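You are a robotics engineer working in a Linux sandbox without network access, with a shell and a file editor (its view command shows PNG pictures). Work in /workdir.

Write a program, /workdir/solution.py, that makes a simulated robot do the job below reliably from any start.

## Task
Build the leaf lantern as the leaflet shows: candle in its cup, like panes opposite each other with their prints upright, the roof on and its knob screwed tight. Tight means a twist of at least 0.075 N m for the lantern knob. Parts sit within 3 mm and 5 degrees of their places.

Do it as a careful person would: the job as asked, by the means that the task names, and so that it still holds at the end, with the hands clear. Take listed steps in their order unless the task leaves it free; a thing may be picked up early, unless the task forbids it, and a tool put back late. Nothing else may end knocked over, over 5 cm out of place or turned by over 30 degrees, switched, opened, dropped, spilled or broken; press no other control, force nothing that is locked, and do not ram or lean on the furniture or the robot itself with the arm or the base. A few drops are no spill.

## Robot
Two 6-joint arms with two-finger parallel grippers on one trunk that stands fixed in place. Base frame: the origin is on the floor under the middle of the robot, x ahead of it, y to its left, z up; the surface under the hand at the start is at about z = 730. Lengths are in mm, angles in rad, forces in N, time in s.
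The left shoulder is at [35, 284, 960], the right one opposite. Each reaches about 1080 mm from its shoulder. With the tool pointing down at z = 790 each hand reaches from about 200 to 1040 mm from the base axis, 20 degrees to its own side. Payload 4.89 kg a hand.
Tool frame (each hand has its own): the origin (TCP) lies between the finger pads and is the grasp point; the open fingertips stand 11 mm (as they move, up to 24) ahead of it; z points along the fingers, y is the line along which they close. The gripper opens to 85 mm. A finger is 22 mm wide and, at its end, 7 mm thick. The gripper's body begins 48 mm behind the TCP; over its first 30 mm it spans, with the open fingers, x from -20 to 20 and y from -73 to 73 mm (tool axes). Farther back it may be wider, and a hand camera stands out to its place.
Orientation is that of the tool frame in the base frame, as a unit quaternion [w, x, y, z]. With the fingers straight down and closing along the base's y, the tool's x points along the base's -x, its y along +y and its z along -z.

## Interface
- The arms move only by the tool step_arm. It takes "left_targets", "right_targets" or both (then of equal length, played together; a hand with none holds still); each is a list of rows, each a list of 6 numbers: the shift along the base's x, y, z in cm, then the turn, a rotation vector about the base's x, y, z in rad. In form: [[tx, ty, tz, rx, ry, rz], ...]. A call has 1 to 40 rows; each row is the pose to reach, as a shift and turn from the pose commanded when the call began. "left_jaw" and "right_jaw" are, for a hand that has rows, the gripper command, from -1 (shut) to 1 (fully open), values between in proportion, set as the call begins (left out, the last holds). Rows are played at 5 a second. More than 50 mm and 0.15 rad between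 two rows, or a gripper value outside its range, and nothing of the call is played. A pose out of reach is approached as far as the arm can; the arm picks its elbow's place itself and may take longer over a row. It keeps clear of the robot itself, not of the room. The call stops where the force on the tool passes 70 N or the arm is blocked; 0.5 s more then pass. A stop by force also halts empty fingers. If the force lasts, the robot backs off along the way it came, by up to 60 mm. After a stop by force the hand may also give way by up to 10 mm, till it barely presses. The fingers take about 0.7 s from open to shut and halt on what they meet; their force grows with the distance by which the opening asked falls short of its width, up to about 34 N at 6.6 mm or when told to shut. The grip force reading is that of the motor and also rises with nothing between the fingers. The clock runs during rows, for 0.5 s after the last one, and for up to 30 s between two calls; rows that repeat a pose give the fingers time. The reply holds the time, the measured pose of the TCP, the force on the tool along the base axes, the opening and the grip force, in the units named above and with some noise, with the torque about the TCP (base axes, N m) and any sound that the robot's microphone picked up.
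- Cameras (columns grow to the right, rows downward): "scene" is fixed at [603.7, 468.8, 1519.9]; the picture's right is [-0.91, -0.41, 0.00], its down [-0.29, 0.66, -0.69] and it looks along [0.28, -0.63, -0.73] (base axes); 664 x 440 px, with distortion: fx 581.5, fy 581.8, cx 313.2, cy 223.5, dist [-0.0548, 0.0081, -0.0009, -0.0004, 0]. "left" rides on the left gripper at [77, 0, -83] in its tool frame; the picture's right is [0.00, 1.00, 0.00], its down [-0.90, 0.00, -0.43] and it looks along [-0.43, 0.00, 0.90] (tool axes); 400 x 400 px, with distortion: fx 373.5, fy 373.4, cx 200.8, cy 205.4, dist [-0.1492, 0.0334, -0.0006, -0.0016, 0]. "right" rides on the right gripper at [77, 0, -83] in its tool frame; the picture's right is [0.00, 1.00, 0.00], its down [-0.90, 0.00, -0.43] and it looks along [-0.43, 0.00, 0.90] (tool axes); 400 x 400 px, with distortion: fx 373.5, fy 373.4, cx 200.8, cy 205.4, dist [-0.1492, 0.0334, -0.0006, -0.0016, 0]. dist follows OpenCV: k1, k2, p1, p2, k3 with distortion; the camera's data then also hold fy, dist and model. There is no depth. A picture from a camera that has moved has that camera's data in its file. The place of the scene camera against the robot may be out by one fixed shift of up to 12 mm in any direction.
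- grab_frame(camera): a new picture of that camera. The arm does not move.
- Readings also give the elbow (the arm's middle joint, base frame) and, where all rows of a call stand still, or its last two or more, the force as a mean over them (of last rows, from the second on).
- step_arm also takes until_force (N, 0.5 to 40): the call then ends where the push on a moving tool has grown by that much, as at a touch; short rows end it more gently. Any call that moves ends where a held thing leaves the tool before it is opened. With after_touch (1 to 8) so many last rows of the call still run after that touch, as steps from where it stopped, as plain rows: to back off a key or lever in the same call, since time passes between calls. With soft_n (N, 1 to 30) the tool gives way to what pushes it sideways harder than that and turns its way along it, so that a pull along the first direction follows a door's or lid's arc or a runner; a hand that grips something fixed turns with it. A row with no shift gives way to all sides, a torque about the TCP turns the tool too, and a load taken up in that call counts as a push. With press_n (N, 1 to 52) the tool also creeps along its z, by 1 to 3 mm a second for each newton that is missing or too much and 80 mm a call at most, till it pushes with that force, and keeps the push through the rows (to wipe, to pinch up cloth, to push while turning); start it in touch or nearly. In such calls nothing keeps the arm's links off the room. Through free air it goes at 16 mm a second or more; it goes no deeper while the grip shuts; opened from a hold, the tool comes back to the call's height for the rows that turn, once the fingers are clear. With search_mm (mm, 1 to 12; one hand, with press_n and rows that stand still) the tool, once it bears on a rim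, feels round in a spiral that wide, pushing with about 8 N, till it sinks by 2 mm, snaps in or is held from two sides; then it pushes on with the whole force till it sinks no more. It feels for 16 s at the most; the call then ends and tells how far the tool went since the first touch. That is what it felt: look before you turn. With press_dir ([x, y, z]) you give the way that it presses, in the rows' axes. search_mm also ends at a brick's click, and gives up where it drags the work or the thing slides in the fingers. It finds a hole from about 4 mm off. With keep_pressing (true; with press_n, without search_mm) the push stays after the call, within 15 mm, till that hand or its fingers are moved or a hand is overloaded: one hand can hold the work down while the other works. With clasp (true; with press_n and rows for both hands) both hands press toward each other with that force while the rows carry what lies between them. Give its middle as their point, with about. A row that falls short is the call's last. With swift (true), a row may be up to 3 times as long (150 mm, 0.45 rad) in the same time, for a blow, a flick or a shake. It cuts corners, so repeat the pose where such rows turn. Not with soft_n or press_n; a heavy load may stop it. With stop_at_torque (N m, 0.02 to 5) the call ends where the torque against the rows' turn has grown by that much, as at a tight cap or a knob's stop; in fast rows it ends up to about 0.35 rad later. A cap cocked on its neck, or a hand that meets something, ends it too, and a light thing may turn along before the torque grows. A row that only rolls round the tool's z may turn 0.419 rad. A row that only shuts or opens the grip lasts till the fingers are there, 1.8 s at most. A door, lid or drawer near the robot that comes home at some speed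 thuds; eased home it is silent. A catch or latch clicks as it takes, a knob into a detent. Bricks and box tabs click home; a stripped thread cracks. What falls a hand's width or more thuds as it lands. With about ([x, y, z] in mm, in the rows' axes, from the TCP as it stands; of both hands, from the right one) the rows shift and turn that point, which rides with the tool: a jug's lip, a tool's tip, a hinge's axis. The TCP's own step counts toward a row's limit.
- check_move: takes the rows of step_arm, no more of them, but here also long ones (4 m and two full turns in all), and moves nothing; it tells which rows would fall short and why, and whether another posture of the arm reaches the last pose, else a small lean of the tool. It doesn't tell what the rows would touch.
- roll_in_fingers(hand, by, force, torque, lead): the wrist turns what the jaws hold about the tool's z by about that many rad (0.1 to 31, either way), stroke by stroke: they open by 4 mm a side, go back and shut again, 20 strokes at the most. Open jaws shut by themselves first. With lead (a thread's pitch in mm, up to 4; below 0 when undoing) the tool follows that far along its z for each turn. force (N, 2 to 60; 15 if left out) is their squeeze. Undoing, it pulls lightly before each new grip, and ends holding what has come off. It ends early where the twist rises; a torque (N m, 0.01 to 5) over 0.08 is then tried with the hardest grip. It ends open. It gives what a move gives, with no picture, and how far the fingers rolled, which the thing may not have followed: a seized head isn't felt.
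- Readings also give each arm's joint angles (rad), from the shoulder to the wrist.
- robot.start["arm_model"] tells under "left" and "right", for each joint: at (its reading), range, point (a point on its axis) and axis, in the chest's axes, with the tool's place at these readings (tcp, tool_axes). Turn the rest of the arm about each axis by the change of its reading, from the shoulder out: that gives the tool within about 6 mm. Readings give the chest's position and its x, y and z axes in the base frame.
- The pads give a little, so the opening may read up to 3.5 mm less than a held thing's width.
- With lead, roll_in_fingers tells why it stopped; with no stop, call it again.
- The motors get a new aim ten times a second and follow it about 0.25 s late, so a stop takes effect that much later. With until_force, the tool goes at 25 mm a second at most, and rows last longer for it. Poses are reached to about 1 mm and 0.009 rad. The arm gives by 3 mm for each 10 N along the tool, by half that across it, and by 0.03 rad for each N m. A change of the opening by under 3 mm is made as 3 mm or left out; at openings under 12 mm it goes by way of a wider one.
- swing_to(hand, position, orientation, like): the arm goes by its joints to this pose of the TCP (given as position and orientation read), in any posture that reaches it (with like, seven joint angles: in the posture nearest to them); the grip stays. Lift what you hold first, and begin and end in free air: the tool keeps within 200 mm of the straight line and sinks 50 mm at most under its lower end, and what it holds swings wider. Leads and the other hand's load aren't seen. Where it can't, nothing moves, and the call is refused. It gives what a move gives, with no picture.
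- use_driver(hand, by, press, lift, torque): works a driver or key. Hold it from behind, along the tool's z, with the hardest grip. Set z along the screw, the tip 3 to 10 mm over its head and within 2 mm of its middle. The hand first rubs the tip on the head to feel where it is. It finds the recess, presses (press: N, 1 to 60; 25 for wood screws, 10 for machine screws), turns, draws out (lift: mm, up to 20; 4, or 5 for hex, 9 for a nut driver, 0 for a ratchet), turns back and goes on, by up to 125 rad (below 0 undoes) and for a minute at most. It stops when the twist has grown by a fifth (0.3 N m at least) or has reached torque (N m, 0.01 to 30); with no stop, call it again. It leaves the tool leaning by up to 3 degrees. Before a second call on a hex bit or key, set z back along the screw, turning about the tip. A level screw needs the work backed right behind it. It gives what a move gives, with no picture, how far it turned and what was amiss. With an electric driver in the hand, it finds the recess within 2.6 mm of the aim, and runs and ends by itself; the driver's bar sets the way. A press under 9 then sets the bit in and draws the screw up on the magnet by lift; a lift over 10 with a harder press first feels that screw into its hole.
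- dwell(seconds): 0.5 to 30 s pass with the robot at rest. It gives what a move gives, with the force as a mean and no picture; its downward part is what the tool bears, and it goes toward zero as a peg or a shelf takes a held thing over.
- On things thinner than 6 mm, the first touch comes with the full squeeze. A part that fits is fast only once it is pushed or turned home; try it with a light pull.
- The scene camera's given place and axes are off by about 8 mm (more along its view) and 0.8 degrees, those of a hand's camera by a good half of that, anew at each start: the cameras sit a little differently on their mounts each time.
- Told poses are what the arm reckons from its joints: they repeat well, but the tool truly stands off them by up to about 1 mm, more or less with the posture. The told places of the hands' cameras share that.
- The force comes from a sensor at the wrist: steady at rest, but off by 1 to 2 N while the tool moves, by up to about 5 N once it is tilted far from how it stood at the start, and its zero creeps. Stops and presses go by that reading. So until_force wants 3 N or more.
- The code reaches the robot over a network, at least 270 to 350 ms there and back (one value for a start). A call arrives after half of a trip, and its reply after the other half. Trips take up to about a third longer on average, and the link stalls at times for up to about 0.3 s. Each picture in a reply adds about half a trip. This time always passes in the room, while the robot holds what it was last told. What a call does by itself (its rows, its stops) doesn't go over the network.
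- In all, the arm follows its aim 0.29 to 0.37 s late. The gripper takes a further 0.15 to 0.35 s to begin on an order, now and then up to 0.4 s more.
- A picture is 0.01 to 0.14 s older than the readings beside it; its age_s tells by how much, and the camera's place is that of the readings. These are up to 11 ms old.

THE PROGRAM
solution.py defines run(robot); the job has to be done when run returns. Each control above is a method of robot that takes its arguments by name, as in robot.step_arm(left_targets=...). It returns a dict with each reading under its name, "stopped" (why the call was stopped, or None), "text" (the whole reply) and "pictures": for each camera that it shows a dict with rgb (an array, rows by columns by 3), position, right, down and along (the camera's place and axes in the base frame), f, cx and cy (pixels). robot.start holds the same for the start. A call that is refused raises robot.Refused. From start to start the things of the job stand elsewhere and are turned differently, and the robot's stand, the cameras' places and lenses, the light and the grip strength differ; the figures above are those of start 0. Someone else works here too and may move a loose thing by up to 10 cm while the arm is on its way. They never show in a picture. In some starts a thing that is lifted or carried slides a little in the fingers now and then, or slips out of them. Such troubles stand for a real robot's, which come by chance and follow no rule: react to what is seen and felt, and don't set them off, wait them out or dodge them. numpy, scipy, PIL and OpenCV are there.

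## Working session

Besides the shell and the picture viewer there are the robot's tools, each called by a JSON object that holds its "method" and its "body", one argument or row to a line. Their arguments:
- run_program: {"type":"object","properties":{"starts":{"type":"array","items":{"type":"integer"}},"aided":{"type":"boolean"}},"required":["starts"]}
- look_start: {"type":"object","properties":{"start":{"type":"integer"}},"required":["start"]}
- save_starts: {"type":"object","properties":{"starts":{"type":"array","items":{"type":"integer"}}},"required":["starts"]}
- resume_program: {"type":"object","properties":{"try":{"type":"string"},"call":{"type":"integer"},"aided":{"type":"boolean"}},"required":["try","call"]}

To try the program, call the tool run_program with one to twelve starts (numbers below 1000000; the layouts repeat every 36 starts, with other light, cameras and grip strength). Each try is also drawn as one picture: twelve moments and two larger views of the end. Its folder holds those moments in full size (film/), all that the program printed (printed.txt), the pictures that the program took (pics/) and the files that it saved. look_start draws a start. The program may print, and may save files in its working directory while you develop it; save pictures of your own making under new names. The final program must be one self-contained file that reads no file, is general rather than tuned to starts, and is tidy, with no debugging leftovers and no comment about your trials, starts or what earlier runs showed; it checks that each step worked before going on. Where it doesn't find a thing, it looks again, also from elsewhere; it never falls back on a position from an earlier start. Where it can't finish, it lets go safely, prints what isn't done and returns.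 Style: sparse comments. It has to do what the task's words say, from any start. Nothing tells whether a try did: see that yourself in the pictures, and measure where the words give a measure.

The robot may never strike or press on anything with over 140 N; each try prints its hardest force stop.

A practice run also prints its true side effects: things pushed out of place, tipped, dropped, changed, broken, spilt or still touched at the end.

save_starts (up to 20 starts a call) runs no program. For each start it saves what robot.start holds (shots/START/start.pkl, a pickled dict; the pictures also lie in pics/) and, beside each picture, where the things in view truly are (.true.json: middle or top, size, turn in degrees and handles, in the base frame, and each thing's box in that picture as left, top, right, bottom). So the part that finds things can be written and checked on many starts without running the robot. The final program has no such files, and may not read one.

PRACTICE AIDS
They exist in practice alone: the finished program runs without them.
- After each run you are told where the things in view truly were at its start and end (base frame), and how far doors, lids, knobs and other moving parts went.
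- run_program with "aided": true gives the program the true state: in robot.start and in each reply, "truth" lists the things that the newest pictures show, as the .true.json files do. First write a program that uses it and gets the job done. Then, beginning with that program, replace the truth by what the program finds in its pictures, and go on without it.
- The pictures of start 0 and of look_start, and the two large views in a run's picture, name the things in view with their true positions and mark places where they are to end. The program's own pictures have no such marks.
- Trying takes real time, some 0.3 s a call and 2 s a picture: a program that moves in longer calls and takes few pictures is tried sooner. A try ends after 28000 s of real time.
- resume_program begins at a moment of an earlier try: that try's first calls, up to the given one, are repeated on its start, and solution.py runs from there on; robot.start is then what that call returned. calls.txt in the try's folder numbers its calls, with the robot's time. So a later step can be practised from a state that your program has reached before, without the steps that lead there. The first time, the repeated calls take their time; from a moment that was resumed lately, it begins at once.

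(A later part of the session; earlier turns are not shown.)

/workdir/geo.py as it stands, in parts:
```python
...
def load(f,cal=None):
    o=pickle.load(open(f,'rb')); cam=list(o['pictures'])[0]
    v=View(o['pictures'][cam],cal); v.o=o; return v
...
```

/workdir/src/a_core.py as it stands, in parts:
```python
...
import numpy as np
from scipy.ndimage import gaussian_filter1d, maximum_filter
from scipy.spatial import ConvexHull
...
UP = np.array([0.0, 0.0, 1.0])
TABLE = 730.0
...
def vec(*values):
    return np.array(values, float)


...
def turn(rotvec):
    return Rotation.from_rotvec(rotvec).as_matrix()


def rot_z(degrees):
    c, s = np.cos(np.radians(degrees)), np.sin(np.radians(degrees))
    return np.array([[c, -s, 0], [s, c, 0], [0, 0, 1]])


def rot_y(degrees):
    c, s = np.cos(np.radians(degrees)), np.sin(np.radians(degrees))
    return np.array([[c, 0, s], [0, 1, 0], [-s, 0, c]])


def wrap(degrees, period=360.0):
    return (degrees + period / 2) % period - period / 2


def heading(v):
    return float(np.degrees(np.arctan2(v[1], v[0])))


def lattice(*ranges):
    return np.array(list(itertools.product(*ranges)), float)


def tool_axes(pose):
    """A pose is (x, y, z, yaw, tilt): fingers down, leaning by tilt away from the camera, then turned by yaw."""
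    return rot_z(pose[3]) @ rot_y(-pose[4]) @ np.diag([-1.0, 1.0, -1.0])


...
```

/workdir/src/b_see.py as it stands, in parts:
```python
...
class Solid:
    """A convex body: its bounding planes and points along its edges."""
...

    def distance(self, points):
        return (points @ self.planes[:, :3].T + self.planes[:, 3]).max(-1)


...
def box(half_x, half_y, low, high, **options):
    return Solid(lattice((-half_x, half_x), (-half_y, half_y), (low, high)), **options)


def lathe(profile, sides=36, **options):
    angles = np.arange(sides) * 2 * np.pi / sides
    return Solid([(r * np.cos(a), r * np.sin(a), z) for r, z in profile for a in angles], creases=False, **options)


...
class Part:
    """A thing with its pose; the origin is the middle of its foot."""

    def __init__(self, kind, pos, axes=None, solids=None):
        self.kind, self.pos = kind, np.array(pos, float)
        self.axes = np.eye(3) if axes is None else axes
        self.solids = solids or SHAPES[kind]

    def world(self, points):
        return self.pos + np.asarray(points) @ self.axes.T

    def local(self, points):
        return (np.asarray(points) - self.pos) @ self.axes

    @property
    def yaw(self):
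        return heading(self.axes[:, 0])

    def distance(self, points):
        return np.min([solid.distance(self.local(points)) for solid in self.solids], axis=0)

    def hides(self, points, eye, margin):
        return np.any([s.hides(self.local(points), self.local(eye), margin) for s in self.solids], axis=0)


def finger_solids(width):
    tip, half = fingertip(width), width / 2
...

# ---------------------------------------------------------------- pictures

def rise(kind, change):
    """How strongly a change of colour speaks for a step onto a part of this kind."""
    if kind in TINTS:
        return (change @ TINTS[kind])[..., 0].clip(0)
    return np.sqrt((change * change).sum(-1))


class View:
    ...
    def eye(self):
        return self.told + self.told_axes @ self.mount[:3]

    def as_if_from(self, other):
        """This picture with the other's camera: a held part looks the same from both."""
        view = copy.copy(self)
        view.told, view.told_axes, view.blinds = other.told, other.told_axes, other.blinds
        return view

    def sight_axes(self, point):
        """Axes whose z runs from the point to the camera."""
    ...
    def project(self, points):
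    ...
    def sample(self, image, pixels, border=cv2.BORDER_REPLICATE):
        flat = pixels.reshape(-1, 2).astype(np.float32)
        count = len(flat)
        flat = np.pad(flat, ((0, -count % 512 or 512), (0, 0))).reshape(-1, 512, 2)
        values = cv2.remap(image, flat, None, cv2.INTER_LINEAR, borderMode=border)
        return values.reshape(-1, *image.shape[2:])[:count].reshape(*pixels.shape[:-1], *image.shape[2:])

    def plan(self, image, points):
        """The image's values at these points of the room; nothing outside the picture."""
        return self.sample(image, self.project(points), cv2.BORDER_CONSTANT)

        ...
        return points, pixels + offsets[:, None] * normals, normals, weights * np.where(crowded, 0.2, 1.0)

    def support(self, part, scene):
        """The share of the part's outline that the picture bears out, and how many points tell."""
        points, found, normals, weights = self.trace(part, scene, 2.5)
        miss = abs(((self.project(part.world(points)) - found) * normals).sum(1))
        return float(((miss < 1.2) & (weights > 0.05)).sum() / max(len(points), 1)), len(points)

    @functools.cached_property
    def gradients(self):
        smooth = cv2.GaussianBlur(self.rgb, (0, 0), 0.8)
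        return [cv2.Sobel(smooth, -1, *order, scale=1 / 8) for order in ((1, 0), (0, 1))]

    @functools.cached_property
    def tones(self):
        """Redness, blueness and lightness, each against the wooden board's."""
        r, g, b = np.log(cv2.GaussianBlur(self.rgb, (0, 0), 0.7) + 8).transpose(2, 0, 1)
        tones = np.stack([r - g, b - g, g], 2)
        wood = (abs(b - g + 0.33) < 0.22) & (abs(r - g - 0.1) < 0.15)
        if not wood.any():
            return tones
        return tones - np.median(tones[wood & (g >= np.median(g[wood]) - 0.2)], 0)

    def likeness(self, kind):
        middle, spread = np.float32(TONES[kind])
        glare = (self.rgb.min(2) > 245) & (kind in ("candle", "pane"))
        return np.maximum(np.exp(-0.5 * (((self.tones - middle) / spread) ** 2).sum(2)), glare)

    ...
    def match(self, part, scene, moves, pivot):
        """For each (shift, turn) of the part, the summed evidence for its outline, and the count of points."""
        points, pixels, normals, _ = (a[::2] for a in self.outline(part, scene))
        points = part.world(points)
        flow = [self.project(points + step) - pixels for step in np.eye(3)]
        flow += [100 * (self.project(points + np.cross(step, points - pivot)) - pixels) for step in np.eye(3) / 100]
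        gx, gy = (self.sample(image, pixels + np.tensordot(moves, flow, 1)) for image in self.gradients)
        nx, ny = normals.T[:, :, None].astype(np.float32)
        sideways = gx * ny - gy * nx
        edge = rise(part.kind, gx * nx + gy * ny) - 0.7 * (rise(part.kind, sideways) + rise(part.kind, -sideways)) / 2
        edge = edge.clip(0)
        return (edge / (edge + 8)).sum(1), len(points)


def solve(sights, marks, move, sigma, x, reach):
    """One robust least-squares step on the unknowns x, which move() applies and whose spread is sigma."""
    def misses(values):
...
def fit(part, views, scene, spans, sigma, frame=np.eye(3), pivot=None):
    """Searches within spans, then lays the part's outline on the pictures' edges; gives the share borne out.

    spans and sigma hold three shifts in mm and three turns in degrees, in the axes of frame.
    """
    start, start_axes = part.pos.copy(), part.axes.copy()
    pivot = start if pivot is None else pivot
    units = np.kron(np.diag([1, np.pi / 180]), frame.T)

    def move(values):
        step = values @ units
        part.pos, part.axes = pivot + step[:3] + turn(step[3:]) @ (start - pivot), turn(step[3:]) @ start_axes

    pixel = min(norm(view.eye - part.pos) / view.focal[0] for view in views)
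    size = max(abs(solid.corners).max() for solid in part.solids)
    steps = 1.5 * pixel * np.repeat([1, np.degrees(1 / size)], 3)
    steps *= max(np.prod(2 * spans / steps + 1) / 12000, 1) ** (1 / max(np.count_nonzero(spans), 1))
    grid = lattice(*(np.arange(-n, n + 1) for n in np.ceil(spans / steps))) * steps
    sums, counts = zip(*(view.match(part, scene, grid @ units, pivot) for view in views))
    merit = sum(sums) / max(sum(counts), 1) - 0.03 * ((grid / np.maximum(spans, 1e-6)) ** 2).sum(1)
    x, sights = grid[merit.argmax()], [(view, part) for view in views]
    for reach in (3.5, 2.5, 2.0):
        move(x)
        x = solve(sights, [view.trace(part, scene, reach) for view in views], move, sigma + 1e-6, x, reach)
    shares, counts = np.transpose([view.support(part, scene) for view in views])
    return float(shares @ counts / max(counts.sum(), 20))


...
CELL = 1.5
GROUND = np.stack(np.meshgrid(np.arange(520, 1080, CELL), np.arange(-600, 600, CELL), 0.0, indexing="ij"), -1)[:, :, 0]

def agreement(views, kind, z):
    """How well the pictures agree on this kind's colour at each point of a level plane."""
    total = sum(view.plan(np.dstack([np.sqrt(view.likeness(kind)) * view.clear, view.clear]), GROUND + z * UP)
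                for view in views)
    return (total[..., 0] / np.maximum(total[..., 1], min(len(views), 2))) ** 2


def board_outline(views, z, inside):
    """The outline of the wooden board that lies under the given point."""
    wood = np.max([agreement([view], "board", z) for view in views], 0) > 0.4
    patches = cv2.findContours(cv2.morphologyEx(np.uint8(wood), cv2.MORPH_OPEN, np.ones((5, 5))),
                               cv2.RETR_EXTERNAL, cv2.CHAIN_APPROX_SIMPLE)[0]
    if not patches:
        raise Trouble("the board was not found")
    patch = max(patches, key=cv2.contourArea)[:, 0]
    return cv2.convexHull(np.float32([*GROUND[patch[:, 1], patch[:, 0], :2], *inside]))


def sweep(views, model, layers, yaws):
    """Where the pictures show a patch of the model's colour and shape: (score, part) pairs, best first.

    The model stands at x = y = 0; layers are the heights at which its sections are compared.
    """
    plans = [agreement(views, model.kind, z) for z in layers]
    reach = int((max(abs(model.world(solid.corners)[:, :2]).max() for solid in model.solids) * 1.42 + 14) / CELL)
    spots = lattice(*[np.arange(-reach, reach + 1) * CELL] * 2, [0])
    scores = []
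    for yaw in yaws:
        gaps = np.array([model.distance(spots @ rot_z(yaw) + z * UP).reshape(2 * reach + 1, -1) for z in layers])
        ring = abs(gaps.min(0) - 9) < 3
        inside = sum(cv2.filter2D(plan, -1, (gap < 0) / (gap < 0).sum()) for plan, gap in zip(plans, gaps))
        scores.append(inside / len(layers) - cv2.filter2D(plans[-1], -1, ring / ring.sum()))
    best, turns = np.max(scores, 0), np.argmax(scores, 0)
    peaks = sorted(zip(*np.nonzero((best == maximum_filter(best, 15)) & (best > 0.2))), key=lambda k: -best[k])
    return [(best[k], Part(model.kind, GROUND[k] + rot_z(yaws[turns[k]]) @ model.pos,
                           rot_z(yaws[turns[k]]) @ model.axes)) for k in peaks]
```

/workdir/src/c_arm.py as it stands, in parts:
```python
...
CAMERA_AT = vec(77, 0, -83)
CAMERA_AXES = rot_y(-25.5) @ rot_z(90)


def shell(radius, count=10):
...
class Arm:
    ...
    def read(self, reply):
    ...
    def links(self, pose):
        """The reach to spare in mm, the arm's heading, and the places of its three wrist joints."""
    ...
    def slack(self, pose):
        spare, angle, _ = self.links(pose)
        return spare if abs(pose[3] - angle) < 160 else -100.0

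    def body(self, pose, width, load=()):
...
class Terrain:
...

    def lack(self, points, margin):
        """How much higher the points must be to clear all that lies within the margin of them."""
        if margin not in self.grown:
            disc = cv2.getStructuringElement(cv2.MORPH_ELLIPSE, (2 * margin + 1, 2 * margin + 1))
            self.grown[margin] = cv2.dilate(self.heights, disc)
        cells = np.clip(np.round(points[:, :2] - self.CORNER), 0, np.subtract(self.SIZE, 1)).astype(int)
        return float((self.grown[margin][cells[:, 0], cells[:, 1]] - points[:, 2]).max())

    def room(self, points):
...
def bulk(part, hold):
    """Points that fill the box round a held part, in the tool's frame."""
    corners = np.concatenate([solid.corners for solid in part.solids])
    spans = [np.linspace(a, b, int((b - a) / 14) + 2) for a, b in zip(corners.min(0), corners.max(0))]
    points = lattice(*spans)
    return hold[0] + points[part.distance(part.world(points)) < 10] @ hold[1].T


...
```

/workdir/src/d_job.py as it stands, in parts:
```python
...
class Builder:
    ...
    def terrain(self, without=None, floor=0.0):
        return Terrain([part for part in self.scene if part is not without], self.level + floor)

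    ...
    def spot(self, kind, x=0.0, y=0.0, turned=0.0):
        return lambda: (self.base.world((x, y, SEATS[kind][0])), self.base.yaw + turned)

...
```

```bash
cd /workdir && mkdir -p old && cp -r src old/src_v1 && python3 - <<'E'
import re
s=open('src/b_see.py').read()

s=s.replace('''    def as_if_from(self, other):
        """This picture with the other's camera: a held part looks the same from both."""
        view = copy.copy(self)
        view.told, view.told_axes, view.blinds = other.told, other.told_axes, other.blinds
        return view

''','')

s=s.replace('''    @functools.cached_property
    def clear(self):
        """1 where the fingers leave the picture free, else 0."""
        mask = np.ones(self.rgb.shape[:2], np.float32)
        for hand in self.blinds:
            for solid in hand.solids:
                cv2.fillConvexPoly(mask, cv2.convexHull(np.int32(self.project(hand.world(solid.corners)))), 0)
        return mask
''','''    def evidence(self, kind, covers):
        """Two pictures in one: how like this kind each pixel is, and whether fingers and covers leave it free."""
        free = np.ones(self.rgb.shape[:2], np.float32)
        for cover in [*covers, *self.blinds]:
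            for solid in cover.solids:
                cv2.fillConvexPoly(free, cv2.convexHull(np.int32(self.project(cover.world(solid.corners)))), 0)
        return np.dstack([np.sqrt(self.likeness(kind)) * free, free])
''')

s=s.replace('''        gx, gy = (self.sample(image, pixels + np.tensordot(moves, flow, 1)) for image in self.gradients)
        nx, ny = normals.T[:, :, None].astype(np.float32)
        sideways = gx * ny - gy * nx
        edge = rise(part.kind, gx * nx + gy * ny) - 0.7 * (rise(part.kind, sideways) + rise(part.kind, -sideways)) / 2
        edge = edge.clip(0)
        return (edge / (edge + 8)).sum(1), len(points)
''','''        nx, ny = normals.T[:, :, None].astype(np.float32)
        sums = []
        for batch in np.array_split(moves, len(moves) // 1000 + 1):
            gx, gy = (self.sample(image, pixels + np.tensordot(batch, flow, 1)) for image in self.gradients)
            across, along = gx * nx + gy * ny, gx * ny - gy * nx
            edge = (rise(part.kind, across) - 0.35 * (rise(part.kind, along) + rise(part.kind, -along))).clip(0)
            sums.append((edge / (edge + 8)).sum(1))
        return np.concatenate(sums), len(points)
''')

s=s.replace('''def agreement(views, kind, z):
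    """How well the pictures agree on this kind's colour at each point of a level plane."""
    total = sum(view.plan(np.dstack([np.sqrt(view.likeness(kind)) * view.clear, view.clear]), GROUND + z * UP)
                for view in views)
    return (total[..., 0] / np.maximum(total[..., 1], min(len(views), 2))) ** 2
''','''def agreement(views, kind, plane, heights, covers=()):
    """How well the pictures agree on this kind's colour at the points of a level plane, for each height."""
    images = [view.evidence(kind, covers) for view in views]
    totals = (sum(view.plan(image, plane + z * UP) for view, image in zip(views, images)) for z in heights)
    return np.array([(total[..., 0] / np.maximum(total[..., 1], min(len(views), 2))) ** 2 for total in totals])
''')
s=s.replace('''np.max([agreement([view], "board", z) for view in views], 0) > 0.4''','''np.max([agreement([view], "board", GROUND, [z])[0] for view in views], 0) > 0.4''')
s=s.replace('''plans = [agreement(views, model.kind, z) for z in layers]''','''plans = agreement(views, model.kind, GROUND, layers)''')

s=s.replace('''    def distance(self, points):
        return np.min([solid.distance(self.local(points)) for solid in self.solids], axis=0)
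''','''    @property
    def lean(self):
        return float(np.degrees(np.arccos(np.clip(self.axes[2, 2], -1, 1))))

    @property
    def corners(self):
        """The corners of its solids, in its own frame."""
        return np.concatenate([solid.corners for solid in self.solids])

    def distance(self, points):
        return np.min([solid.distance(self.local(points)) for solid in self.solids], axis=0)
''')
s=s.replace("size = max(abs(solid.corners).max() for solid in part.solids)","size = abs(part.corners).max()")
s=s.replace("reach = int((max(abs(model.world(solid.corners)[:, :2]).max() for solid in model.solids) * 1.42 + 14) / CELL)","reach = int((abs(model.corners[:, :2]).max() * 1.42 + 14) / CELL)")

s+='''

def glimpses(views, kind, covers, terrain):
    """Where the pictures show this kind's colour resting on something, however the part lies; best first."""
    plane, heights = GROUND[::2, ::2], np.arange(TABLE + 10, TABLE + 220, 6)
    volume = agreement(views, kind, plane, heights, covers)
    size = np.clip(np.sort(np.ptp(Part(kind, UP).corners, axis=0))[1] / 4, 5, 18) / (2 * CELL)
    volume = gaussian_filter(volume, (1, size, size)) - gaussian_filter(volume, (1, 3.5 * size, 3.5 * size))
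    rest = heights[:, None, None] - terrain.under(plane, 20)
    volume *= (rest < 45) & (heights[:, None, None] > terrain.under(plane, 0) - 90)
    peaks = np.argwhere((volume == maximum_filter(volume, (25, 21, 21))) & (volume > 0.03))
    return [plane[i, j] + heights[k] * UP for k, i, j in sorted(peaks, key=lambda peak: -volume[tuple(peak)])]


def postures(views, kind, covers, spot, ground):
    """Ways in which a part near the spot may lie: from each of several first guesses, the one that best fills its colour."""
    step, random = 2.5, np.random.default_rng(0)
    span = np.arange(-110, 111, step)
    plane = (spot * (1, 1, 0) + lattice(span, span, [0])).reshape(len(span), -1, 3)
    heights = spot[2] + span
    volume = agreement(views, kind, plane, heights, covers)
    volume[heights[:, None, None] < ground.under(plane, 0) - step] = -1
    model = Part(kind, np.zeros(3))
    low, high = model.corners.min(0), model.corners.max(0)
    points = random.uniform(low - 9, high + 9, (9000, 3))
    gaps, middle = model.distance(points), (low + high) / 2
    inner, halo = points[(gaps < 0) & (gaps > -6)][:150] - middle, points[abs(gaps - 6) < 2][:150] - middle

    def filled(offsets, turns, samples):
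        cells = np.rint((offsets[:, None] + samples @ turns.transpose(0, 2, 1) - span[0]) / step).astype(int)
        i, j, k = np.moveaxis(cells.clip(0, len(span) - 1), -1, 0)
        return volume[k, i, j]

    found = []
    for axes in [np.eye(3), rot_y(180), *(rot_z(a) @ rot_y(lean) for lean in (40, 90) for a in range(0, 360, 60))]:
        offset = np.zeros(3)
        for spread in 0.82 ** np.arange(16):
            noise = random.normal(size=(2, 250, 3)) * spread * (np.arange(250) > 0)[:, None]
            offsets, turns = offset + 16 * noise[0], turn(0.4 * noise[1]) @ axes
            scores = filled(offsets, turns, inner).mean(1) - 0.6 * filled(offsets, turns, halo).clip(0).mean(1)
            offset, axes = offsets[scores.argmax()], turns[scores.argmax()]
        found.append((scores.max(), Part(kind, spot + offset - axes @ middle, axes)))
    return found
'''
s=s.replace('''# ---------------------------------------------------------------- pictures
''','''GRIPPER = [box(20, 66, -80, -48, keep=nothing), lathe([(48, -280), (42, -80)], 8, keep=nothing),
           Solid(lattice((30, 100), (-16, 16), (-118, -76)), keep=nothing)]


# ---------------------------------------------------------------- pictures
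''')
open('src/b_see.py','w').write(s)

s=open('src/a_core.py').read()
s=s.replace("from scipy.ndimage import gaussian_filter1d, maximum_filter","from scipy.ndimage import gaussian_filter, gaussian_filter1d, maximum_filter")
open('src/a_core.py','w').write(s)

s=open('src/c_arm.py').read()
s=s.replace('''        spare, angle, _ = self.links(pose)
        return spare if abs(pose[3] - angle) < 160 else -100.0
''','''        """The reach to spare in mm; below zero also where the last joint would run out of turn."""
        spare, angle, joints = self.links(pose)
        roll = angle - pose[3] + wrap(heading((joints[1] - joints[0]) @ tool_axes(pose) * (1, -1, 1)) + pose[3] - angle)
        return spare if abs(roll) < 160 else -100.0
''')
s=s.replace('''    def lack(self, points, margin):
        """How much higher the points must be to clear all that lies within the margin of them."""
        if margin not in self.grown:
            disc = cv2.getStructuringElement(cv2.MORPH_ELLIPSE, (2 * margin + 1, 2 * margin + 1))
            self.grown[margin] = cv2.dilate(self.heights, disc)
        cells = np.clip(np.round(points[:, :2] - self.CORNER), 0, np.subtract(self.SIZE, 1)).astype(int)
        return float((self.grown[margin][cells[:, 0], cells[:, 1]] - points[:, 2]).max())
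''','''    def under(self, points, margin):
        """The greatest height within the margin of each point."""
        if margin not in self.grown:
            disc = cv2.getStructuringElement(cv2.MORPH_ELLIPSE, (2 * margin + 1, 2 * margin + 1))
            self.grown[margin] = cv2.dilate(self.heights, disc)
        cells = np.clip(np.round(points[..., :2] - self.CORNER), 0, np.subtract(self.SIZE, 1)).astype(int)
        return self.grown[margin][cells[..., 0], cells[..., 1]]

    def lack(self, points, margin):
        """How much higher the points must be to clear all that lies within the margin of them."""
        return float((self.under(points, margin) - points[:, 2]).max())
''')
s=s.replace('''    """Points that fill the box round a held part, in the tool's frame."""
    corners = np.concatenate([solid.corners for solid in part.solids])
    spans = [np.linspace(a, b, int((b - a) / 14) + 2) for a, b in zip(corners.min(0), corners.max(0))]
    points = lattice(*spans)
    return hold[0] + points[part.distance(part.world(points)) < 10] @ hold[1].T
''','''    """Points that fill a held part, also after a slide in the fingers, in the tool's frame."""
    points = lattice(*(np.linspace(a, b, int((b - a) / 14) + 2) for a, b in zip(part.corners.min(0), part.corners.max(0))))
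    points = points[part.distance(part.world(points)) < 10]
    return hold[0] + np.concatenate([points, points - SLIDE * UP]) @ hold[1].T
''')
s=s.replace('''CAMERA_AXES = rot_y(-25.5) @ rot_z(90)
''','''CAMERA_AXES = rot_y(-25.5) @ rot_z(90)
SLIDE = 18.0
''')
open('src/c_arm.py','w').write(s)
E
cat > /tmp/r1.py <<'E'
exec(open('/workdir/dev.py').read())
class Rb: start=pickle.load(open('/workdir/shots/3/start.pkl','rb'))
a=Arm(Rb,'right')
for yaw,tilt in ((0,0),(60,0),(-120,0),(170,0),(-170,0),(60,40),(90,60),(-90,60),(150,-50),(120,50)):
    p=vec(750,-100,850,yaw,tilt); sp,ang,j=a.links(p)
    print(yaw,tilt,round(ang),round(heading((j[1]-j[0])@tool_axes(p)*(1,-1,1))),round(a.slack(p)))
print(a.hand_length,a.wrist_length,a.offset)
E
python3 /tmp/r1.py
```

```text
0 0 15 15 155
60 0 15 -45 155
-120 0 15 135 155
170 0 15 -155 155
-170 0 15 -175 -100
60 40 5 -48 281
90 60 -2 -94 231
-90 60 29 138 31
150 -50 26 -136 243
120 50 2 -130 110
241.99988000000005 100.03838999999998 133.75119
```

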